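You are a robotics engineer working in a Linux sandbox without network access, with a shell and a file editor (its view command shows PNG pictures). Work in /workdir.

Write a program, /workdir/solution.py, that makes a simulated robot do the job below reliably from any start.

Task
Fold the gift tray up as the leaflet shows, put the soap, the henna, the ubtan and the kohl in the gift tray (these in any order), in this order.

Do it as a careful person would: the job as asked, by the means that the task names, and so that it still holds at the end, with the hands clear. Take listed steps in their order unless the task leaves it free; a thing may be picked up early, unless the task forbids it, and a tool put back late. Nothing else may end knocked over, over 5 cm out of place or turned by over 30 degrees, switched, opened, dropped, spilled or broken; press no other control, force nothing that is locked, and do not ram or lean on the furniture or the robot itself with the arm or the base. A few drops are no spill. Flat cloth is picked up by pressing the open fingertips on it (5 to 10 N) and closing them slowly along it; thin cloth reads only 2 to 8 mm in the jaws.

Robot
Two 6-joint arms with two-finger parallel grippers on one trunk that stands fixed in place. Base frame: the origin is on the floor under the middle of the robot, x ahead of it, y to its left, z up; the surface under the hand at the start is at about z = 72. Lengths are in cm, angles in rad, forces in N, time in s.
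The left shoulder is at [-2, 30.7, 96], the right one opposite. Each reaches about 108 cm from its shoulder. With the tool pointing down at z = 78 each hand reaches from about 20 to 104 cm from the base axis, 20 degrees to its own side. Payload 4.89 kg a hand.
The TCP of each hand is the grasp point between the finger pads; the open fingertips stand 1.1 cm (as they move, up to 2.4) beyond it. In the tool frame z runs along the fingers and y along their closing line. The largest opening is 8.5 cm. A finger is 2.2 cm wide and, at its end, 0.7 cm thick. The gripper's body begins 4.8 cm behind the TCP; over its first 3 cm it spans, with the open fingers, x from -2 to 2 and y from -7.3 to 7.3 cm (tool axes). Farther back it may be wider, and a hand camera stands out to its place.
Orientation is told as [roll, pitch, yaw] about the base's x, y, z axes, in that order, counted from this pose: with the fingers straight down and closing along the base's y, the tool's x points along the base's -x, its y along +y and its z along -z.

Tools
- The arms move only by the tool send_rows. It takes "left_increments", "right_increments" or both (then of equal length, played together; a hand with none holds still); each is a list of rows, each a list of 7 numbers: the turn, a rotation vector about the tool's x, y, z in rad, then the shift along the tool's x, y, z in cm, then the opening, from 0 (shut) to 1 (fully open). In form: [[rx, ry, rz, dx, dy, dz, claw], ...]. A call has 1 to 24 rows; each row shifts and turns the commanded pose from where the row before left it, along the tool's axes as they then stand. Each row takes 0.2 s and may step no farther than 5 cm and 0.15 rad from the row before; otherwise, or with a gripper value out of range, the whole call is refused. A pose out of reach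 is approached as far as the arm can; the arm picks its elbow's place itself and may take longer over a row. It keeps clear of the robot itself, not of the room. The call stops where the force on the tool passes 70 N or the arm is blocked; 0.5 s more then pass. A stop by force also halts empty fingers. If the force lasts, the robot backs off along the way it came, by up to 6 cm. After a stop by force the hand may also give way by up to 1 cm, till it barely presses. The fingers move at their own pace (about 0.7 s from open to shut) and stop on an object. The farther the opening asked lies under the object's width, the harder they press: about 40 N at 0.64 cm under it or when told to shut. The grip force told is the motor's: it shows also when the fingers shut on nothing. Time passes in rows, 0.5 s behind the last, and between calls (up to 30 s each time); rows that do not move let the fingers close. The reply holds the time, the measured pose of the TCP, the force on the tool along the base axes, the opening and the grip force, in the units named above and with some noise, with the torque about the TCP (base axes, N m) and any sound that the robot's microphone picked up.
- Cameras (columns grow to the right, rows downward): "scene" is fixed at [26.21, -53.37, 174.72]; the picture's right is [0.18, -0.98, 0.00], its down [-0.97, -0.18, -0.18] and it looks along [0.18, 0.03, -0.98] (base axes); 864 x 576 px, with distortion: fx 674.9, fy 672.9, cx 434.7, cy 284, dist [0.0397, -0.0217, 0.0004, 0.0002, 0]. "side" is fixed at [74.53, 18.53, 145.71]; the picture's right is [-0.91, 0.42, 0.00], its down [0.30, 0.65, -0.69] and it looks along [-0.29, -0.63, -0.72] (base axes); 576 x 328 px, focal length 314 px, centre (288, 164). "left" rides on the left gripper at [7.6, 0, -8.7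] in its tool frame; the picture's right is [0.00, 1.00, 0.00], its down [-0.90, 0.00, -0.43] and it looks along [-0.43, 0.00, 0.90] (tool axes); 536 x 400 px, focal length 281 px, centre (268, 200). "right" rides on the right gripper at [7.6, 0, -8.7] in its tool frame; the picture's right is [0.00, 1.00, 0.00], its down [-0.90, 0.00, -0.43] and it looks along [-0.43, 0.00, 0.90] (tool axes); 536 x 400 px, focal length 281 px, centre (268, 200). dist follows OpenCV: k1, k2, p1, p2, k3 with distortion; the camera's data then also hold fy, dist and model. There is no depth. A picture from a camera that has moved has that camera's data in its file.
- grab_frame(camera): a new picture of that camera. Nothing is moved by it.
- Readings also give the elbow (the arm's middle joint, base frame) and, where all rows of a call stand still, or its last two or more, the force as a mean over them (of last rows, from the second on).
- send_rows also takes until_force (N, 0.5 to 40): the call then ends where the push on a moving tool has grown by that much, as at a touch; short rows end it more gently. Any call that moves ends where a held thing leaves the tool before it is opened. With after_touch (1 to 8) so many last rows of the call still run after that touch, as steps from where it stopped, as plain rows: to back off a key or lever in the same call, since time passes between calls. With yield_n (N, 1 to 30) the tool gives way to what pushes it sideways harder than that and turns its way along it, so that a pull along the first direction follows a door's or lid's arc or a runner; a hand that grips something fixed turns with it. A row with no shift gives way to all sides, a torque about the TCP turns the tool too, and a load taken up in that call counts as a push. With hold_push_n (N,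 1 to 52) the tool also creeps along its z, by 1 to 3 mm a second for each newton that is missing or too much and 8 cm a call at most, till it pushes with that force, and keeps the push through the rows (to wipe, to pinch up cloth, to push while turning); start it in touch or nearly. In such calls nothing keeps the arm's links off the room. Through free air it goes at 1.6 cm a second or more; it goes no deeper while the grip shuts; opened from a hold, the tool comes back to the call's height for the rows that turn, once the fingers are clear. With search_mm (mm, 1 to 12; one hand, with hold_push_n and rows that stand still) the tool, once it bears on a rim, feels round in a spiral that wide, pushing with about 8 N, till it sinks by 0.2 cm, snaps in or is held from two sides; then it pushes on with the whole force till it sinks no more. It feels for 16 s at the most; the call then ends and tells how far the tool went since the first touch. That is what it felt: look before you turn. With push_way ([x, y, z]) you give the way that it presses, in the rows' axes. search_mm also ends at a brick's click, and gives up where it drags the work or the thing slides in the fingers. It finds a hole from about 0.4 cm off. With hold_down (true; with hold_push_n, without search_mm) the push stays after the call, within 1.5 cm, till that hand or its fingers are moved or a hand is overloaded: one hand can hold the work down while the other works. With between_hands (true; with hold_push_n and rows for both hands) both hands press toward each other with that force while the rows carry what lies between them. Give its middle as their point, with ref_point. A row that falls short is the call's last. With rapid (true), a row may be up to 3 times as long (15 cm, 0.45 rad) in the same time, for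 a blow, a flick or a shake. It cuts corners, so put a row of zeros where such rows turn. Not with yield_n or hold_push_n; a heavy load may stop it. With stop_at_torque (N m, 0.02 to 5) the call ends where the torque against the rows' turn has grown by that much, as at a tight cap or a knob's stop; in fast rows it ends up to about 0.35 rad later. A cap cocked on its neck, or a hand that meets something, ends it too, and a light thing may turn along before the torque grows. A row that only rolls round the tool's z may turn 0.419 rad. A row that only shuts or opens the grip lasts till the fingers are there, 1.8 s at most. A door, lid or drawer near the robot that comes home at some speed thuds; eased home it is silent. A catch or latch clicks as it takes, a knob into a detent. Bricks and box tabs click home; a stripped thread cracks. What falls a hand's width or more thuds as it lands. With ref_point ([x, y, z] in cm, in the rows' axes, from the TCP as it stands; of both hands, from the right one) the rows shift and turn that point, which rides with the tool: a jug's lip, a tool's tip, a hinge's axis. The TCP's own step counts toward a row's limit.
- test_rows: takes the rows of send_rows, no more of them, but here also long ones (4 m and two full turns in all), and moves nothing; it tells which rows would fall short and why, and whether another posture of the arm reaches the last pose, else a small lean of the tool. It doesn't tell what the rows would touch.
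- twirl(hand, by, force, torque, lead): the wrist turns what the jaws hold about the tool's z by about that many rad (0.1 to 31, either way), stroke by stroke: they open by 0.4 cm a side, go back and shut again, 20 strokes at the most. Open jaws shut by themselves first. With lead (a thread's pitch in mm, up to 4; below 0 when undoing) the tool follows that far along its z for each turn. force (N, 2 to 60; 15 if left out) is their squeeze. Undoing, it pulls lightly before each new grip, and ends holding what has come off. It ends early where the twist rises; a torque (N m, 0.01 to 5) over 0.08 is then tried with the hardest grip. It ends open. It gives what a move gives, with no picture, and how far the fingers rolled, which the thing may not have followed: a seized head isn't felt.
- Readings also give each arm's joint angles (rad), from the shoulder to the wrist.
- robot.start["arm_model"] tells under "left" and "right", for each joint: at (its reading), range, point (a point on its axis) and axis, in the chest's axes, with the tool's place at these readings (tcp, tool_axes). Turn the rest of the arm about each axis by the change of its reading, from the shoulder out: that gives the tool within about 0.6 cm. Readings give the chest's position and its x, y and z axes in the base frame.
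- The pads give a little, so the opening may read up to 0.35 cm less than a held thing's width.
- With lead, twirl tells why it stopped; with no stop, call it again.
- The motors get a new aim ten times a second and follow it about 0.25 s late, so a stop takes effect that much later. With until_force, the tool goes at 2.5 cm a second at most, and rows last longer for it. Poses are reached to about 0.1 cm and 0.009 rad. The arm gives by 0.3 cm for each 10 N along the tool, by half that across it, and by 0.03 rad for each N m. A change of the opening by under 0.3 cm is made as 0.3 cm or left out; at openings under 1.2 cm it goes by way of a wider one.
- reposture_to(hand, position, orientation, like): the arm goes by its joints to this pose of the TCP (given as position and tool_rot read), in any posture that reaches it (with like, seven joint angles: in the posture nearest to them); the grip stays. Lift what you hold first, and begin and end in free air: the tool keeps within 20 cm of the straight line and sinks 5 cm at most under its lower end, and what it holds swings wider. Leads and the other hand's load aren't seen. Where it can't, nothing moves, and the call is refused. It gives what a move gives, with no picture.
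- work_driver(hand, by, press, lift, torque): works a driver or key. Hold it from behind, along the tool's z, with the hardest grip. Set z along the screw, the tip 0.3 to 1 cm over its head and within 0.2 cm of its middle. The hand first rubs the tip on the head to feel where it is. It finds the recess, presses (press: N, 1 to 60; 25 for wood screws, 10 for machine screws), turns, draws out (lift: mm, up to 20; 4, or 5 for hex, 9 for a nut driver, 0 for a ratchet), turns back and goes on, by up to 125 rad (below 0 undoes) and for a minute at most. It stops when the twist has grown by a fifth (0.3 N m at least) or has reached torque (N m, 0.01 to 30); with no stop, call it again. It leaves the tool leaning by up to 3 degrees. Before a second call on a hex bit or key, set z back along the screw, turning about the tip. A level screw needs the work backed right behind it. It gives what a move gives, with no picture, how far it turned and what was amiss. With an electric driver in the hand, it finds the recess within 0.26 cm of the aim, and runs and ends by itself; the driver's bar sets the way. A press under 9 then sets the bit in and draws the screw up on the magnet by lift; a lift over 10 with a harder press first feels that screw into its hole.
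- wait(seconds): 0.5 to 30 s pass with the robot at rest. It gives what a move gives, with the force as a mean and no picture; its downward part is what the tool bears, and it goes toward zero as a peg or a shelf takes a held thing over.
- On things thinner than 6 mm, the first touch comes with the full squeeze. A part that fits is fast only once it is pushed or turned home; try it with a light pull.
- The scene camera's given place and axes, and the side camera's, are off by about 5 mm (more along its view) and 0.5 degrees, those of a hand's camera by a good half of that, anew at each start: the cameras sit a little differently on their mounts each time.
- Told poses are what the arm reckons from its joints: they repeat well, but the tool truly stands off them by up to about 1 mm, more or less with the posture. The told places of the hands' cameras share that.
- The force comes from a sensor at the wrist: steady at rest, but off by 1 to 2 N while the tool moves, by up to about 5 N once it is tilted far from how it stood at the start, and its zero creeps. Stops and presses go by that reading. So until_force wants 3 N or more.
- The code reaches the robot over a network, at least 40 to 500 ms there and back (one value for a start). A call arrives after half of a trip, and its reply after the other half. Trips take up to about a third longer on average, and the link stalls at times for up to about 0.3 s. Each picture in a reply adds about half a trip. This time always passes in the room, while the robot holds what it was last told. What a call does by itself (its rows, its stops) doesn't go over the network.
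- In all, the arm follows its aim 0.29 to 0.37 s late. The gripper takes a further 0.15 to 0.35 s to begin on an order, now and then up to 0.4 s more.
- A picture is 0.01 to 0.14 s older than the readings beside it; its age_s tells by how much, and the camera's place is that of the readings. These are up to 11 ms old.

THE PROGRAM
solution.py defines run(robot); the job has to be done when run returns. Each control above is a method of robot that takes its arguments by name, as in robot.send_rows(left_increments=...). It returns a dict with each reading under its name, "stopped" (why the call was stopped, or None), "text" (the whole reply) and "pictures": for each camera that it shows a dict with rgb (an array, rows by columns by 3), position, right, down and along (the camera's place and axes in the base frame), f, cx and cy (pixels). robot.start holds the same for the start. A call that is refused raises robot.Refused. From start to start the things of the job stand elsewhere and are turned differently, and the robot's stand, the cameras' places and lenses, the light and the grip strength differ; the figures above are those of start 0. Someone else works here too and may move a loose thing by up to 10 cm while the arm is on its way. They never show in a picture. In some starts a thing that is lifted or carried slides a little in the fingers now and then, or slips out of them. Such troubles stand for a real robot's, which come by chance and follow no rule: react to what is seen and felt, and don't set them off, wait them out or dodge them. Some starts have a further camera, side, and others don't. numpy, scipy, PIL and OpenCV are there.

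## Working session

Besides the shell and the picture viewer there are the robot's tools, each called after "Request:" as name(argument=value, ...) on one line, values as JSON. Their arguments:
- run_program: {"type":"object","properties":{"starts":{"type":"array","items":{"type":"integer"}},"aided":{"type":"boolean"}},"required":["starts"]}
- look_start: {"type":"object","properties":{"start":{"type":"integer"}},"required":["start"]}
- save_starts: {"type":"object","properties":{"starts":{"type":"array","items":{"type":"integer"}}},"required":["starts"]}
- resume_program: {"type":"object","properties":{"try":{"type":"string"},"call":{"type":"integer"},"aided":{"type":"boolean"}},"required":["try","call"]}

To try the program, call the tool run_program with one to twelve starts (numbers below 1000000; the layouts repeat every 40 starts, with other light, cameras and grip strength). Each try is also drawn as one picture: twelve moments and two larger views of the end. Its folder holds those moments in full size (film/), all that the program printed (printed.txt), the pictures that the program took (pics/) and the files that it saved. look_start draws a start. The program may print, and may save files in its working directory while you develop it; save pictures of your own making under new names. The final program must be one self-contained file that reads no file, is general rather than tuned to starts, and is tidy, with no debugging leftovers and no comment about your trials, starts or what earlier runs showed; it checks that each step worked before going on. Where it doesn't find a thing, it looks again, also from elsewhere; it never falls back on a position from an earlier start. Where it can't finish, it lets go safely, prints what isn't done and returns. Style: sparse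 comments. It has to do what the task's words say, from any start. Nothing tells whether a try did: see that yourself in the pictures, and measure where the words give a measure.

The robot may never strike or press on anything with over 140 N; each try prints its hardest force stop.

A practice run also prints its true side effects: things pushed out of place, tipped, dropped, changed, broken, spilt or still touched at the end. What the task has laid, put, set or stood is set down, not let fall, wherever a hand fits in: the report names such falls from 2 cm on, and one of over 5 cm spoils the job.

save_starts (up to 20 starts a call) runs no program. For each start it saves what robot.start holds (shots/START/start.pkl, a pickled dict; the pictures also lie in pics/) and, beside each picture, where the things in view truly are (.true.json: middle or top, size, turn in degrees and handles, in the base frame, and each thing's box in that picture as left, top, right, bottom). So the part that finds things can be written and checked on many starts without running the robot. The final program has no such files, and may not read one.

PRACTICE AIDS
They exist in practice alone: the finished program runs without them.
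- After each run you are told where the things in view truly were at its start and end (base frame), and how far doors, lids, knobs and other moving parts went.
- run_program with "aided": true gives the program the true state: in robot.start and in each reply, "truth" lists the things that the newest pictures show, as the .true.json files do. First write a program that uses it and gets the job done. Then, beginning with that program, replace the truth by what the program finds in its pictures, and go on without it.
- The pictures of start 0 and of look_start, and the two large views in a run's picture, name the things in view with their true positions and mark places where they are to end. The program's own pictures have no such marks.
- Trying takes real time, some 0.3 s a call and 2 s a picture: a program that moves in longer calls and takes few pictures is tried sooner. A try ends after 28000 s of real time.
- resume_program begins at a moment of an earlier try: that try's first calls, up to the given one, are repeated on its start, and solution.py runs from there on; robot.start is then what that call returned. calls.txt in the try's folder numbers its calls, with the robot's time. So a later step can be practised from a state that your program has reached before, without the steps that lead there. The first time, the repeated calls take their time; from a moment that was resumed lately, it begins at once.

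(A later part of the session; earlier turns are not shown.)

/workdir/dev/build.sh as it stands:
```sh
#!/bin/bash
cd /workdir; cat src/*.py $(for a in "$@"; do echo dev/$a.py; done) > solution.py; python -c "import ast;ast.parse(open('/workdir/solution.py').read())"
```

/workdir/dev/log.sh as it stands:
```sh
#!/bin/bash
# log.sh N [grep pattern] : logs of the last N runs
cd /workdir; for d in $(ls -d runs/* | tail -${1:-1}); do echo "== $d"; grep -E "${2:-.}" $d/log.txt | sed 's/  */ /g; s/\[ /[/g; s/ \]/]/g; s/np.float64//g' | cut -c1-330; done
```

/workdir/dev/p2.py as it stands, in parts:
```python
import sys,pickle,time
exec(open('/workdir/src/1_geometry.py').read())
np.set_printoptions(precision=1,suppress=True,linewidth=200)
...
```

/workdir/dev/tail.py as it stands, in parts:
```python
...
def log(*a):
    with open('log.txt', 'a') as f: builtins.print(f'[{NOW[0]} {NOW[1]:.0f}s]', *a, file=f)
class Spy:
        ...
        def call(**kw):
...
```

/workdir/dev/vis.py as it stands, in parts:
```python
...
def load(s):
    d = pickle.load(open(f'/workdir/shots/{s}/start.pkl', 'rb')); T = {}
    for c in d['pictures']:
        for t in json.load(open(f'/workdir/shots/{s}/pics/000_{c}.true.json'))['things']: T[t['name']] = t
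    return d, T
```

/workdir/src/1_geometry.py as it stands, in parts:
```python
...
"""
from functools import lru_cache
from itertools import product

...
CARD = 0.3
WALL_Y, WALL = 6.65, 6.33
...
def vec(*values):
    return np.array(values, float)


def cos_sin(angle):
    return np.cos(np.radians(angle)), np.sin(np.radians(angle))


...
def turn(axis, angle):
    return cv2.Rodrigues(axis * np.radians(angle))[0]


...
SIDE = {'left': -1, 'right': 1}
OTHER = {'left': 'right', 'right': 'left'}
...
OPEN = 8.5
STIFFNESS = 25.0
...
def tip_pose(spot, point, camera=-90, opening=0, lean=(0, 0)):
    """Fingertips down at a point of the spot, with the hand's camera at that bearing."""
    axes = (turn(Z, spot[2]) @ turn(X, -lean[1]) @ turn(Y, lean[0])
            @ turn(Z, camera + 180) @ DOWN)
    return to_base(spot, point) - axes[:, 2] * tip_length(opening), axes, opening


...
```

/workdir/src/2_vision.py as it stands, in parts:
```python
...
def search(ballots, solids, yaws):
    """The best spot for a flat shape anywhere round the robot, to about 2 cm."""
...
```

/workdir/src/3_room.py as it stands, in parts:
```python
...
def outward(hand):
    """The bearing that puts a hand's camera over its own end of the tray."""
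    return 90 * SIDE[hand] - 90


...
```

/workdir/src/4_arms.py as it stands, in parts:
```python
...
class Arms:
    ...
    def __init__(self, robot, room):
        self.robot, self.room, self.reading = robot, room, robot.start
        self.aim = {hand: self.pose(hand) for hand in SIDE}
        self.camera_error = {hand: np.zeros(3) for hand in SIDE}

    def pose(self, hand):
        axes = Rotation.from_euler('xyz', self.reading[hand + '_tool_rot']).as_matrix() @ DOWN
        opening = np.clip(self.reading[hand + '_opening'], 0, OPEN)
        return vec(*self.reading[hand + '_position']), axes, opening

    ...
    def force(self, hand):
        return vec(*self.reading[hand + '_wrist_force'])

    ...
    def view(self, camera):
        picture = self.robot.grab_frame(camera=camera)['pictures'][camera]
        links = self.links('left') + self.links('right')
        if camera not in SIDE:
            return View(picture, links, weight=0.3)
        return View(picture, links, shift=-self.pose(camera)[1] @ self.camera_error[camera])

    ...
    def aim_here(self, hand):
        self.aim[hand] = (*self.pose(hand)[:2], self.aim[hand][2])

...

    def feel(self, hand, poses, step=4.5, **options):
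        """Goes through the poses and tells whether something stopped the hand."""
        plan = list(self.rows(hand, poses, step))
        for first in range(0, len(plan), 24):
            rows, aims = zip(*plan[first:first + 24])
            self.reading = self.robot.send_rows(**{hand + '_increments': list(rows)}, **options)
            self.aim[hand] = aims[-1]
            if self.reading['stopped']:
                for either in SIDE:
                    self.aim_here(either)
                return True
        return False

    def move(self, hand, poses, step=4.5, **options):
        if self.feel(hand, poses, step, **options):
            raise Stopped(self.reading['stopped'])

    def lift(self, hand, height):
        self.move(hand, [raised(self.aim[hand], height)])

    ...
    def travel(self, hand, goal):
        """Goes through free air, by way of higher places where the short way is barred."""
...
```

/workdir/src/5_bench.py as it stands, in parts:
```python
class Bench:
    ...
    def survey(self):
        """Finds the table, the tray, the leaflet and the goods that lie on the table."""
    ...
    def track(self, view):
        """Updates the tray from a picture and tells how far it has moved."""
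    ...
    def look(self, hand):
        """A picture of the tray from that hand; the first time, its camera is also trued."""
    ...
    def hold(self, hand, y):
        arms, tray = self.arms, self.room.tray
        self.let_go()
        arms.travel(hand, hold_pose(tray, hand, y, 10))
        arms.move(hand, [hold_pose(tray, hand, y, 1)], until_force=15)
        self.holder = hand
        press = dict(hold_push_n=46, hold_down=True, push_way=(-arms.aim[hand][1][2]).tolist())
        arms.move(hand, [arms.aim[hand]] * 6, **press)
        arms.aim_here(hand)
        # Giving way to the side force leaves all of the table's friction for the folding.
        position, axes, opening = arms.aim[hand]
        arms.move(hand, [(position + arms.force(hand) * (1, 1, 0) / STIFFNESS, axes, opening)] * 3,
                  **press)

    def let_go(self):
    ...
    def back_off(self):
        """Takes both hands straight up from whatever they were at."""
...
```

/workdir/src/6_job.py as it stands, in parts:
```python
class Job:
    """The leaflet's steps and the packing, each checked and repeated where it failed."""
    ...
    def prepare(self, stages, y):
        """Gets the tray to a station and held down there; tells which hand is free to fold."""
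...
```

View /workdir/runs/039_start14/film.png

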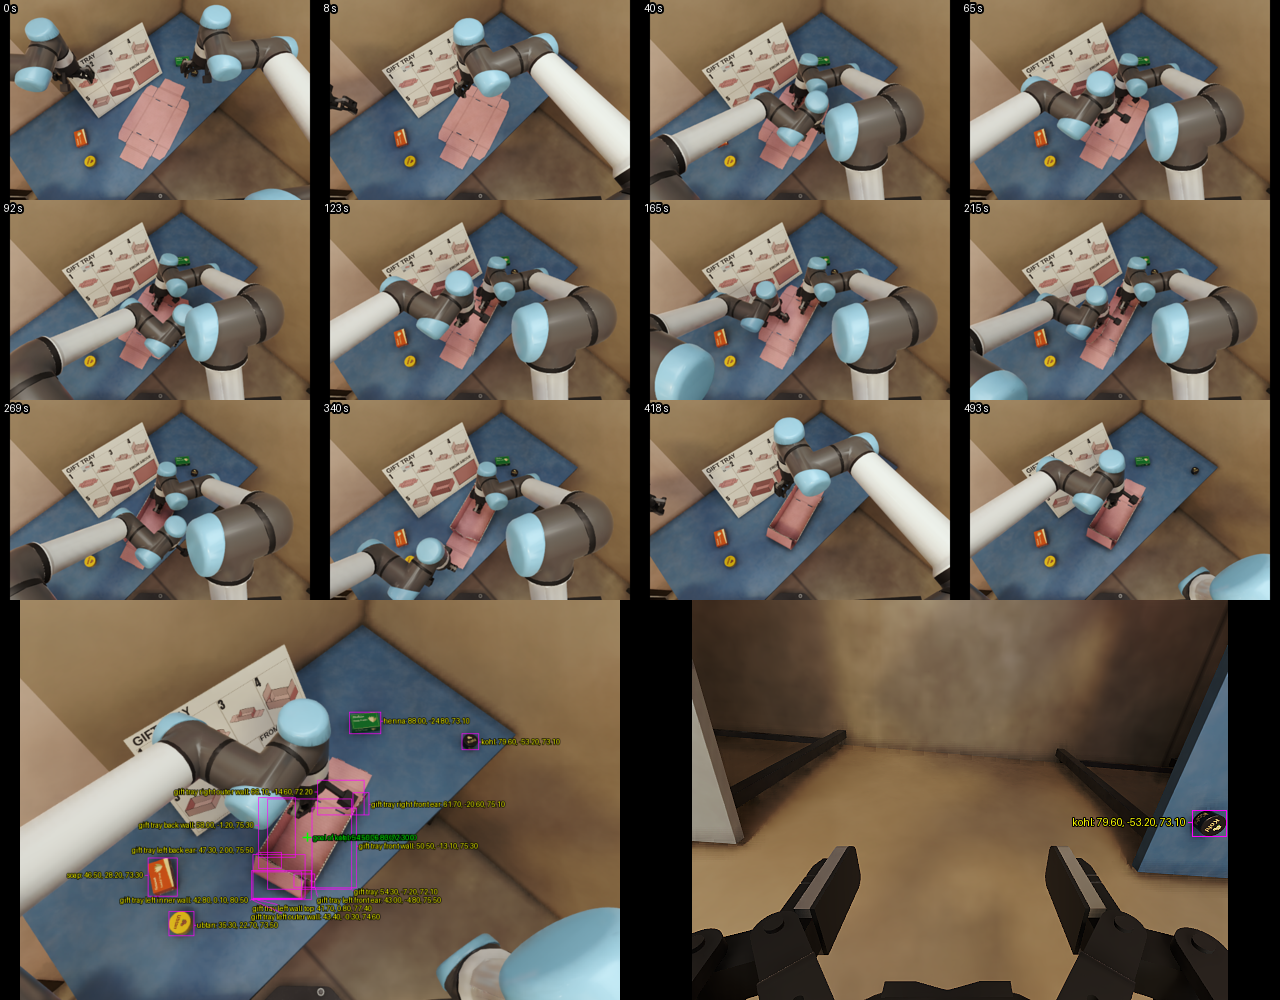

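```bash
cd /workdir && grep -E "prise|hold " runs/039_start14/moves.txt | sed 's/  */ /g' | cut -c1-130 | head -70; ls runs/039_start14/pics | wc -l; cat dev/f2.py | head -90
```

```text
21 hold 864 r tip [4.54 1.85 0.99] F [-1.2 0.9 0.4] w 0.0 30.5 oF [0. 0. 0.] 
22 hold 867 r tip [4.53 1.83 0.29] F [-10.9 -8.6 44.6] w 0.0 30.4 oF [0. 0. 0.] 
23 hold 871 r tip [4.53 1.82 0.29] F [ 0.4 2.8 42.7] w 0.0 30.2 oF [0. 0. 0.] 
27 prise 1120 l tip [-3.52 -9.6 1. ] F [-0.2 0.3 0.6] w 8.52 0.1 oF [-2. 1. 46.] 
28 prise 1121 l tip [-3.47 -9.56 0.23] F [-0.1 0.1 0.5] w 8.52 0.1 oF [-2. 1. 46.] stopped in row 6 (left hand): the force on the 
29 prise 1128 l tip [-3.52 -8.68 0.16] F [-0.3 -6.2 1.4] w 8.52 0.2 oF [-2. 2. 46.] 
30 prise 1128 l tip [-3.55 -8.65 0.15] F [ 0. -12. 0.7] w 8.56 0.2 oF [-2. 2. 46.] 
31 prise 1139 l tip [-3.55 -7.35 3.35] F [-0.1 0. 0.4] w 8.52 0.1 oF [-2. 2. 46.] 
33 prise 1142 l tip [-3.55 -9.75 2.15] F [0. 0.1 0.1] w 8.52 0.2 oF [-2. 2. 46.] 
38 prise 1120 l tip [-3.51 -9.6 1.01] F [-0.4 0.1 1.1] w 8.52 0.0 oF [-2. 2. 46.] 
39 prise 1121 l tip [-3.45 -9.68 0.22] F [0.7 0.5 1.7] w 8.52 0.0 oF [-2. 1. 46.] stopped in row 7 (left hand): the force on the t
40 prise 1128 l tip [-3.52 -8.55 0.17] F [ 1.5 -7.2 0.8] w 8.52 0.6 oF [-2. 2. 46.] 
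41 prise 1128 l tip [-3.52 -8.53 0.15] F [ 0.8 -10.5 1.3] w 8.56 0.9 oF [-1. 2. 46.] 
42 prise 1139 l tip [-3.57 -7.4 3.39] F [ 1. -4.4 -2.2] w 8.52 0.3 oF [-2. 2. 46.] 
44 prise 1142 l tip [-3.58 -9.55 2.18] F [-0.5 -0.1 0.3] w 8.52 0.0 oF [-2. 2. 46.] 
55 hold 864 r tip [ 4.5 -1.8 1. ] F [-1.5 0.5 -0.2] w 0.0 30.6 oF [-1. -0. 0.] 
56 hold 867 r tip [ 4.53 -1.78 0.32] F [-8.5 -6.1 45.9] w 0.0 30.5 oF [-1. -1. 0.] 
57 hold 871 r tip [ 4.54 -1.79 0.32] F [-1.9 1.8 43.3] w 0.0 31.0 oF [-1. -0. 0.] 
61 prise 1120 l tip [-3.52 9.65 1.03] F [-0.1 -0.3 0.4] w 8.52 0.1 oF [-2. 2. 46.] 
62 prise 1121 l tip [-3.55 9.65 0.2 ] F [-0.1 -0.4 0.3] w 8.52 0.1 oF [-2. 2. 46.] stopped in row 6 (left hand): the force on the 
63 prise 1128 l tip [-3.47 8.57 0.19] F [-2.6 6.1 2.3] w 8.56 0.7 oF [-1. 1. 46.] 
64 prise 1128 l tip [-3.46 8.55 0.18] F [-1.9 11.2 1.4] w 8.56 0.8 oF [-1. 1. 46.] 
65 prise 1139 l tip [-3.46 7.3 3.44] F [ 0. 0. -0.1] w 8.52 0.1 oF [-2. 1. 46.] 
67 prise 1142 l tip [-3.52 9.59 2.13] F [-0.2 -0.9 0. ] w 8.52 0.1 oF [-2. 1. 46.] 
72 prise 1120 l tip [-3.53 9.6 1.06] F [-0.2 -0.7 0.9] w 8.52 0.0 oF [-2. 1. 46.] 
73 prise 1121 l tip [-3.51 9.61 0.2 ] F [-0.1 0. 1. ] w 8.52 0.9 oF [-2. 1. 45.] stopped in row 7 (left hand): the force on the to
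74 prise 1128 l tip [-3.43 8.75 0.14] F [-1.5 8.4 3.3] w 8.56 1.4 oF [-2. 1. 46.] 
75 prise 1128 l tip [-3.44 8.73 0.14] F [ 0.1 12.7 1.7] w 8.56 1.1 oF [-2. -0. 46.] 
76 prise 1139 l tip [-3.5 7.42 3.36] F [-0.2 -0.8 0. ] w 8.52 0.0 oF [-2. -0. 46.] 
78 prise 1142 l tip [-3.46 9.78 2.17] F [-0.3 -0.8 -0.2] w 8.52 0.2 oF [-1. -1. 46.] 
83 prise 1120 l tip [-3.54 9.65 1.05] F [-0.3 -0.4 -0.1] w 8.52 0.2 oF [-1. -0. 46.] 
84 prise 1121 l tip [-3.5 9.59 0.25] F [-0.2 -0.4 -0.1] w 8.52 0.1 oF [-1. -0. 46.] stopped in row 7 (left hand): the force on the
85 prise 1128 l tip [-3.49 8.57 0.17] F [-1.6 5.7 0.7] w 8.56 0.5 oF [-1. -1. 46.] 
86 prise 1128 l tip [-3.49 8.56 0.15] F [-2.5 11.6 1.2] w 8.56 0.1 oF [-1. -1. 46.] 
87 prise 1139 l tip [-3.49 7.51 3.37] F [ 0.3 5.6 -1.6] w 8.52 0.1 oF [-1. -1. 46.] 
89 prise 1142 l tip [-3.5 9.57 2.2 ] F [-0.4 -0.7 -0.3] w 8.52 0.0 oF [-2. -1. 46.] 
108 hold 864 r tip [4.02 0.12 1.06] F [-2.1 0.4 0.1] w 0.0 30.4 oF [-0. -0. -0.] 
109 hold 867 r tip [4.07 0.11 0.28] F [-9.1 -9.6 44. ] w 0.0 27.9 oF [-0. -0. -1.] 
110 hold 871 r tip [4.07 0.11 0.28] F [-1.1 2. 43.3] w 0.0 27.7 oF [-0. 0. -1.] 
128 prise 1120 l tip [-20.72 0.04 0.94] F [-0.6 -0.3 0. ] w 8.48 0.0 oF [-1. 2. 46.] 
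129 prise 1121 l tip [-20.66 0.07 0.22] F [-0.8 -0.2 0.2] w 8.48 0.1 oF [-1. 1. 46.] stopped in row 7 (left hand): the force on th
130 prise 1128 l tip [-19.59 -0.01 0.17] F [-5.1 0.1 2.2] w 8.52 2.3 oF [-1. 1. 45.] 
131 prise 1128 l tip [-19.56 -0.01 0.13] F [-12.1 0.8 4.2] w 8.56 1.8 oF [-1. 1. 45.] 
132 prise 1139 l tip [-17.78 -0. 5.42] F [-5.3 1.1 1.1] w 8.52 2.3 oF [-1. 2. 46.] 
134 prise 1142 l tip [-20.56 -0.05 3.02] F [-0.9 -0.1 -0.7] w 8.48 0.0 oF [-1. 1. 46.] 
108
SIDE = {'left': -1, 'right': 1}
def cs(t): return np.cos(rad(t)), np.sin(rad(t))
class Fold:
    def __init__(s, b):
        s.b = b
        if 'gift tray' not in b.truth: b.angles('left', 'right')
        s.update(); s.z0 = 0.0
    def update(s):
        o, T = s.b.tray()
        if T[1, 0] > 0: T = T @ rot(Z, np.pi)
        s.o, s.T = o, T
    def pose(s, x, y, z, cam=-90, w=0, lx=0, ly=0):
        R = s.T @ rot(X, -rad(ly)) @ rot(Y, rad(lx)) @ rot(Z, rad(cam + 180)) @ R0
        return (s.o + s.T @ V(x, y, z + s.z0) - R[:, 2] * tip(w), R, w)
    def at(s, h):
        p, R = s.b.pose(h)
        return s.T.T @ (p + R[:, 2] * tip(s.b.last[h + '_opening']) - s.o) - Z * s.z0
    def log(s, h, tag, *cams):
        g = 'left' if h == 'right' else 'right'
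        print(f'[{s.b.n}]', tag, 'tip', s.at(h), 'err', s.T.T @ (s.b.pose(h)[0] - s.b.cmd[h][0]), 'F', (s.T.T @ s.b.force(h)).round(1), 'w', s.b.last[h + '_opening'], s.b.last[h + '_finger_force'], '| o', s.at(g).round(1), (s.T.T @ s.b.force(g)).round(0))
        if cams: s.b.angles(*cams)
    def hold(s, h, x, y, lean=25, n=46, z=13):
        b = s.b; k = SIDE[h]; P = lambda z: s.pose(k * x, y, z, lx=k * lean)
        b.go(h, b.cmd[h][0] + Z * 4); b.sync(h); b.play({h: [P(z), P(1.0)]})
        b.play({h: [b.cmd[h]] * 6}, hold_push_n=n, hold_down=True, push_way=(b.cmd[h][1].T @ -Z).tolist()); b.sync(h)
        F = b.force(h) * V(1, 1, 0)
        b.play({h: [(b.cmd[h][0] + F / 25, *b.cmd[h][1:])] * 3}, hold_push_n=n, hold_down=True, push_way=(b.cmd[h][1].T @ -Z).tolist())
        s.log(h, f'hold {F}')
    def preload(s, h, P, u, out, n):
        b = s.b
        for i in range(5):
            b.play({h: [P(u)]}, step=0.25); F = b.force(h) @ s.T @ out
            if F > n - 2: break
            u -= min(0.45, (n - F) / 25)
        return u, u + (b.pose(h)[0] - b.cmd[h][0]) @ s.T @ out
    def release(s, h):
        b = s.b; b.go(h, b.cmd[h][0] + Z * 12); b.sync(h)
        b.play({h: [s.pose(SIDE[h] * 14, 0, 14)]})
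    def table(s, h, P):
        b = s.b
        b.play({h: [P(12), P(0.8)]}); b.sync(h)
        b.play({h: [P(-0.6)]}, step=0.2, until_force=3); s.log(h, 'touch')
        s.z0 += b.cmd[h][0][2] - P(0)[0][2]; print('z0', s.z0)
    def prise(s, h, hinge, out, L, cam, top):
        b = s.b; c, n = cs(2.8)
        P = lambda u, z: s.pose(*(hinge + out * (u - 4.27 * c) + Z * (z + 4.27 * n + 0.03)), cam, 8.5, *(2.8 * out[:2]))
        s.table(h, lambda z: P(L + 0.9, z))
        for i in range(3):
            u, um = s.preload(h, lambda u: P(u, -0.1), L - 0.3, out, 12); s.log(h, 'pre')
            du = um + 0.05 - L; r = u - du
            arc = lambda t, r: P(du + r * cs(t)[0] + 0.15 * cs(t)[1], r * cs(t)[1] + 0.15 * (1 - cs(t)[0]))
            b.play({h: [arc(a, r - (0.45 * a / top if L > 8 else 0)) for a in np.linspace(0, 1, 14) ** 1.5 * top]}); s.log(h, f'up {du:.2f} {r:.2f}', h)
            held = np.linalg.norm(b.force(h)) > 2.5; b.rest(3)
            b.play({h: [arc(a * top, r - (0.3 * a if L > 8 else 0)) for a in (0.8, 0.6, 0.45)] + [arc(0.45 * top, L + 1.2)]}, step=0.7); b.angles(h)
            if held or L > 8: return du
            b.play({h: [P(L + 1.2, -0.1)]}, step=0.5)
        raise SystemExit
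    def wall(s, h, sy, over=160):
        b = s.b; k = SIDE[h]
        du = s.prise(h, V(3.5 * k, sy * 6.65, 0), sy * Y, 6.33, -90 + 90 * k, 33)
        P = lambda u, z: s.pose(x * k, sy * (6.65 + u + 1.1), z)
        def arc(t, r):
            c, n = cs(t)
            return P(du + r * c + 0.15 * n, r * n + 0.15 * (1 - c) - 0.1)
        x = 5; A = lambda t: arc(t, np.interp(t, [0, 45, 90], [5.7, 5.5, 4.9]))
        b.play({h: [s.pose(5 * k, sy * 11, 5, -90 + 90 * k, 8.5), P(7.5, 5), arc(3, 7.5)]}, step=2)
        b.play({h: [A(a) for a in np.linspace(2, over, 23)]}); b.rest(8); s.log(h, over, h)
        b.play({h: [A(a) for a in np.linspace(over, 70, 8)] + [P(2.5, 5), P(2.5, 12)]}); b.angles(h); s.update()
    def ear(s, h, sy, over=165):
        b = s.b; k = SIDE[h]
        def arc(t, z=2.5, r=4.5):
            c, n = cs(t)
            off = 1.1 * abs(c) + 0.75 * abs(n) + 0.15
            return s.pose(k * (10.48 + r * c + off * n), sy * (6.65 - r * n + off * c), z, lx=k * 11 * n, ly=sy * 7 * c)
        b.play({h: [arc(-45, 12), arc(-45)]})
        b.play({h: [arc(a) for a in np.linspace(-35, 60, 10)]}); s.log(h, 'ear', h)
        b.play({h: [arc(a) for a in np.linspace(60, over, 10)]}); b.rest(7); s.log(h, 'ear', h)
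        b.play({h: [arc(a) for a in np.linspace(over, 75, 7)] + [arc(75, 12)]}); b.angles(h); s.update()
def shift(b, h, name, d):
    t = b.truth[name]; c = V(*t['centre']); a = (t['yaw'] + 90) % 180 - 90
    R = rot(Z, rad(a)) @ R0; w = t['size'][1]; p = V(c[0], c[1], 72.5 + tip(w))
    b.play({h: [(p + Z * 12, R, 8.5), (p, R, 8.5)]}); b.go(h, w=w - 0.4); b.show(h, 'grip')
    b.play({h: [(p + Z * 3, R, w - 0.4), (p + d + Z * 3, R, w - 0.4), (p + d, R, w - 0.4)]}); b.go(h, w=8.5); b.go(h, p + d + Z * 15)
```

```bash
cd /workdir
python - <<'E'
p='src/4_arms.py'; s=open(p).read()
old=s[s.index("    def feel(self"):s.index("    def move(self")]
new='''    def feel(self, hand, poses, step=4.5, **options):
        """Goes through the poses and tells whether something stopped the hand."""
        plan = list(self.rows(hand, poses, step))
        while plan:
            rows, aims = zip(*plan)
            self.reading = self.robot.send_rows(**{hand + '_increments': list(rows[:24])}, **options)
            self.aim[hand], plan = aims[:24][-1], plan[24:]
            reason = self.reading['stopped']
            if reason:
                for either in SIDE:
                    self.aim_here(either)
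                # Card that slides off an empty hand also ends a call.
                slid_off = re.search(r'row (\\d+).*left the tool', reason)
                if self.load[hand] or not slid_off:
                    return True
                plan = list(self.rows(hand, aims[int(slid_off[1]):] or aims[-1:], step))
        return False

'''
s=s.replace(old,new)
s=s.replace("""        self.camera_error = {hand: np.zeros(3) for hand in SIDE}
""","""        self.camera_error = {hand: np.zeros(3) for hand in SIDE}
        self.load = dict.fromkeys(SIDE)
""")
open(p,'w').write(s)
p='src/1_geometry.py'; s=open(p).read()
s=s.replace("from functools import lru_cache\n","import re\nfrom functools import lru_cache\n"); open(p,'w').write(s)
p='src/5_bench.py'; s=open(p).read()
s=s.replace("""        # Giving way to the side force leaves all of the table's friction for the folding.
        position, axes, opening = arms.aim[hand]
        arms.move(hand, [(position + arms.force(hand) * (1, 1, 0) / STIFFNESS, axes, opening)] * 3,
                  **press)
""","""        # Bracing toward the wall that is next keeps the tray from giving way to the other hand.
        excess = arms.force(hand) * (1, 1, 0) - BRACE * np.sign(y) * turn(Z, tray[2]) @ Y
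        position, axes, opening = arms.aim[hand]
        arms.move(hand, [(position + excess / STIFFNESS, axes, opening)] * 3, **press)
""")
open(p,'w').write(s)
E
cat > dev/x1.py <<'E'

BRACE = 6
def real_run(robot):
    job = Job(robot); bench, arms, room = job.bench, job.arms, job.room
    bench.survey()
    for sy in (-1, 1):
        hand = job.prepare([('walls', h) for h in SIDE], -1.8 * sy); k = SIDE[hand]
        for trial in range(3):
            tray = room.tray; crease = vec(3.5 * k, sy * WALL_Y, 0); out = sy * Y; way = turn(Z, tray[2]) @ out; length = WALL
            def pad(u, z):
                return tip_pose(tray, crease + out * (u - 4.265) + Z * (z + 0.24), outward(hand), OPEN, 2.8 * out[:2])
            def arc(a, radius):
                c, s = cos_sin(a)
                return pad(radius * c + CARD / 2 * s, radius * s + CARD / 2 * (1 - c))
            def show(tag):
                arms.view(hand); t = FRESH.get('gift tray', {})
                F = arms.force(hand); d = arms.pose(hand)[0] - pad(0, 0)[0]
                log(tag, 'F', vec(F @ way, F[2]).round(1), 'uz', vec(d @ way, d[2]), 'oF', round(arms.force(OTHER[hand]) @ way, 1), t.get('centre'), t.get('yaw'), ' '.join(f"{t['now']:.1f}" for n, t in FRESH.items() if n.endswith(('front wall', 'back wall'))))
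            arms.travel(hand, pad(length + 0.9, 10))
            arms.move(hand, [pad(length + 0.9, 0.8)], until_force=12)
            arms.feel(hand, [pad(length + 0.9, -0.6)], 0.2, until_force=3)
            crease = crease + Z * (arms.pose(hand)[0][2] - pad(0, 0)[0][2])
            radius = length - 0.3
            for _ in range(5):
                arms.move(hand, [pad(radius, -0.1)], 0.25)
                push = arms.force(hand) @ way
                if push > 11: break
                radius -= min(0.45, (13 - push) / STIFFNESS)
            error = radius + (arms.pose(hand)[0] - arms.aim[hand][0]) @ way + 0.05 - length
            crease, radius = crease + out * error, radius - error
            show(f'pre r {radius:.2f}')
            for a in (2, 4, 7, 10, 14, 18, 25, 33):
                arms.move(hand, [arc(a, radius)], 0.2); show(a)
                if arms.force(hand) @ way < 2: break
            arms.move(hand, [arc(a, length + 1.2)]); arms.lift(hand, 7); bench.track(bench.look(hand))
            if a == 33: break
    bench.back_off()
E
dev/build.sh tail x1
```

```text
(no output)
```

Request:
run_program(starts=[14], aided=true)

```text
start 14: the program ran to its end; ended at 116 s after 87 calls; force stops 0; side effects: none; picture: runs/040_start14/film.png
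truly, at the start (base frame, cm): gift tray middle [54.1, -7.4, 72.1], turned -31.0 degrees; soap middle [46.5, 28.2, 73.3], turned 17.0 degrees; gift tray inside top [54.3, -7.0, 72.3], turned -31.0 degrees; henna middle [88.0, -24.8, 73.1], turned -87.0 degrees; ubtan middle [35.3, 22.7, 73.5], turned 168.0 degrees; kohl middle [79.7, -30.6, 73.1], turned -107.0 degrees; leaflet middle [76.6, 9.7, 85.3], turned -54.0 degrees; gift tray right front ear middle [60.8, -22.6, 72.1], turned to 0.0 degrees (shut 90.0, open 0.0); gift tray right outer wall middle [66.2, -14.5, 72.1], turned to 0.0 degrees (shut 90.0, open 0.0); gift tray right wall top middle [69.2, -16.3, 72.1], turned to 0.0 degrees (shut 90.0, open 0.0); gift tray right inner wall middle [72.1, -18.0, 72.1], turned to 0.0 degrees (shut 90.0, open 0.0); gift tray front wall middle [49.1, -15.8, 72.1], turned to 0.0 degrees (shut 90.0, open 0.0); gift tray left back ear middle [47.4, 7.8, 72.1], turned to 0.0 degrees (shut 90.0, open 0.0); gift tray back wall middle [59.1, 1.1, 72.1], turned to 0.0 degrees (shut 90.0, open 0.0); gift tray right back ear middle [70.7, -5.9, 72.1], turned to 0.0 degrees (shut 90.0, open 0.0); gift tray left outer wall middle [42.1, -0.3, 72.1], turned to 0.0 degrees (shut 90.0, open 0.0)
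truly, at the end (base frame, cm): gift tray middle [54.0, -7.5, 72.1], turned -31.0 degrees; soap middle [46.5, 28.2, 73.3], turned 17.0 degrees; gift tray inside top [54.2, -7.2, 72.3], turned -31.0 degrees; henna middle [88.0, -24.8, 73.1], turned -87.0 degrees; ubtan middle [35.3, 22.7, 73.5], turned 168.0 degrees; kohl middle [79.7, -30.6, 73.1], turned -107.0 degrees; gift tray front wall middle [49.0, -15.9, 72.7], turned to 9.8 degrees (shut 90.0, open 0.0); gift tray right outer wall middle [66.1, -14.6, 72.2], turned to 0.0 degrees (shut 90.0, open 0.0); gift tray right front ear middle [60.7, -22.7, 72.7], turned to -0.0 degrees (shut 90.0, open 0.0); gift tray back wall middle [59.0, 0.9, 72.7], turned to 9.2 degrees (shut 90.0, open 0.0); gift tray right wall top middle [69.1, -16.4, 72.2], turned to -0.0 degrees (shut 90.0, open 0.0); gift tray right back ear middle [70.5, -6.1, 72.6], turned to 0.0 degrees (shut 90.0, open 0.0); gift tray right inner wall middle [72.0, -18.1, 72.2], turned to -0.0 degrees (shut 90.0, open 0.0); gift tray left outer wall middle [42.0, -0.4, 72.2], turned to 0.0 degrees (shut 90.0, open 0.0); gift tray left front ear middle [37.5, -8.9, 72.7], turned to -0.0 degrees (shut 90.0, open 0.0); gift tray left back ear middle [47.3, 7.6, 72.6], turned to 0.0 degrees (shut 90.0, open 0.0)
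truly, parts that move: gift tray right front ear turns from 90 (shut) to 0 (open) degrees: 0 at the start, 0 to 0 on the way, -0 at the end; gift tray right outer wall turns from 90 (shut) to 0 (open) degrees: 0 at the start, 0 to 0 on the way, 0 at the end; gift tray right wall top turns from 90 (shut) to 0 (open) degrees: 0 at the start, 0 to 0 on the way, -0 at the end; gift tray right inner wall turns from 90 (shut) to 0 (open) degrees: 0 at the start, 0 to 0 on the way, -0 at the end; gift tray front wall turns from 90 (shut) to 0 (open) degrees: 0 at the start, 0 to 31.1 on the way, 9.8 at the end; gift tray left back ear turns from 90 (shut) to 0 (open) degrees: 0 at the start, 0 to 0 on the way, 0 at the end; gift tray back wall turns from 90 (shut) to 0 (open) degrees: 0 at the start, 0 to 29.9 on the way, 9.2 at the end; gift tray right back ear turns from 90 (shut) to 0 (open) degrees: 0 at the start, 0 to 0 on the way, 0 at the end
```

```bash
cd /workdir && dev/log.sh 1
```

```text
== runs/040_start14
[13 9s] station ('walls', 'left') stay ease 0.90 goods sukh
[16 18s] track moved 0.8 err [-0.2, 0.1, 0.6]
[20 24s] camera left [0.19 0.06 0.]
[32 51s] pre r 5.80 F [13.7 0.4] uz [6.28 -0.05] oF -11.5 [54.1, -7.4, 72.1] -31.0 0.0 0.0
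[34 52s] 2 F [14.1 -0.3] uz [6.27 0.17] oF -11.5 [54.1, -7.4, 72.1] -31.0 1.8 0.0
[36 54s] 4 F [14.2 -0.4] uz [6.26 0.33] oF -11.6 [54.1, -7.4, 72.1] -31.0 3.4 0.0
[38 55s] 7 F [13.6 -0.7] uz [6.21 0.64] oF -11.7 [54.1, -7.4, 72.1] -31.0 6.2 0.0
[40 57s] 10 F [13.8 -0.9] uz [6.15 0.98] oF -11.4 [54.1, -7.4, 72.1] -31.0 9.4 0.0
[42 58s] 14 F [13.5 -0.8] uz [6.06 1.31] oF -11.6 [54.1, -7.4, 72.1] -31.0 12.5 0.0
[44 60s] 18 F [13.2 -1.2] uz [5.95 1.75] oF -11.9 [54.1, -7.4, 72.1] -31.0 16.4 0.0
[46 62s] 25 F [11.8 0.1] uz [5.68 2.46] oF -11.8 [54.1, -7.4, 72.1] -31.0 23.5 0.0
[48 64s] 33 F [10.5 1.2] uz [5.31 3.21] oF -11.4 [54.1, -7.4, 72.1] -31.0 31.1 0.0
[65 94s] pre r 5.79 F [13.3 1.4] uz [6.28 -0.04] oF -7.3 [54.0, -7.5, 72.1] -31.0 -0.0 9.8
[67 95s] 2 F [13.1 0.] uz [6.25 0.17] oF -7.3 [54.0, -7.5, 72.1] -31.0 1.9 9.8
[69 96s] 4 F [12.1 -0.3] uz [6.21 0.34] oF -7.3 [54.0, -7.5, 72.1] -31.0 3.2 9.8
[71 98s] 7 F [11.8 -1.1] uz [6.21 0.63] oF -7.6 [54.0, -7.5, 72.1] -31.0 6.0 9.8
[73 99s] 10 F [11.6 -1.3] uz [6.17 0.88] oF -7.7 [54.0, -7.5, 72.1] -31.0 8.2 9.8
[75 101s] 14 F [10.8 -1.3] uz [6.1 1.22] oF -7.8 [54.0, -7.5, 72.1] -31.0 11.5 9.8
[77 102s] 18 F [10.3 -2.3] uz [6. 1.64] oF -7.3 [54.0, -7.5, 72.1] -31.0 15.4 9.8
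[79 104s] 25 F [10.2 -0.8] uz [5.73 2.38] oF -7.7 [54.0, -7.5, 72.1] -31.0 21.9 9.8
[81 106s] 33 F [10.7 1.1] uz [5.3 3.18] oF -7.7 [54.0, -7.5, 72.1] -31.0 29.9 9.8
[87 116s] END
```

```bash
cd /workdir && ls dev; grep -l -i "henna" dev/*.py; cat dev/p4.py dev/pack*.py 2>/dev/null | head -60
```

```text
build.sh
crops.py
e1.py
e10.py
e11.py
e12.py
e13.py
e2.py
e3.py
e4.py
e5.py
e6.py
e7.py
e8.py
e9.py
f1.py
f2.py
last.sh
layouts.pkl
lib.py
log.sh
mk.sh
mont.py
p1.py
p2.py
p3.py
pack.py
t1.py
t2.py
t3.py
t4.py
t5.py
tail.py
tops.py
v1.py
v2.py
v3.py
vis.py
x1.py
dev/crops.py
dev/e9.py
dev/t1.py
dev/t3.py
import numpy as np
from scipy.optimize import minimize
G=[(7.5,4.8,0),(8,5,0),(4.8,4.8,1),(4,4,1)]
def rect(c,t,a,b):
    R=np.array([[np.cos(t),np.sin(t)],[-np.sin(t),np.cos(t)]]); return ('r',c,R,np.array([a,b]))
def gap(A,B):
    if A[0]=='c' and B[0]=='c': return np.linalg.norm(A[1]-B[1])-A[2]-B[2]
    if A[0]=='c': A,B=B,A
    if B[0]=='c':
        o=abs(A[2]@(B[1]-A[1]))-A[3]; return np.linalg.norm(np.maximum(o,0))+min(o.max(),0)-B[2]
    ax=np.vstack([A[2],B[2]]); return (abs(ax@(B[1]-A[1]))-abs(ax@A[2].T)@A[3]-abs(ax@B[2].T)@B[3]).max()
def wall(A): return list(np.array([10,6.55])-abs(A[1])-(A[2] if A[0]=='c' else abs(A[2].T)@A[3]))
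def cons(x,order):
    out=[];S=[]
    for i in order:
        l,w,j=G[i]; c=x[3*i:3*i+2]; t=x[3*i+2]
        A=('c',c,w/2) if j else rect(c,t,l/2,w/2); F=rect(c,t,1.1,w/2+1.3)
        out+=wall(A)+wall(rect(c,t,1.6,w/2+3.6))
        for B in S: out+=[gap(A,B),gap(F,B)]
        S.append(A)
    return np.array(out)-x[-1]
rng=np.random.default_rng(0); res=[]
for k in range(500):
    order=rng.permutation(4); x0=np.r_[(rng.uniform(-1,1,(4,3))*[7,4,1.6]).ravel(),-3]
    r=minimize(lambda x:-x[-1],x0,constraints=dict(type='ineq',fun=cons,args=(order,)),method='SLSQP',options=dict(maxiter=40))
    res.append((r.x[-1]+cons(r.x,order).min(),order.tolist(),(r.x[:-1].reshape(4,3)*[1,1,57.3]).round(1).tolist()))
for r in sorted(res,reverse=True)[:4]: print(r)
```

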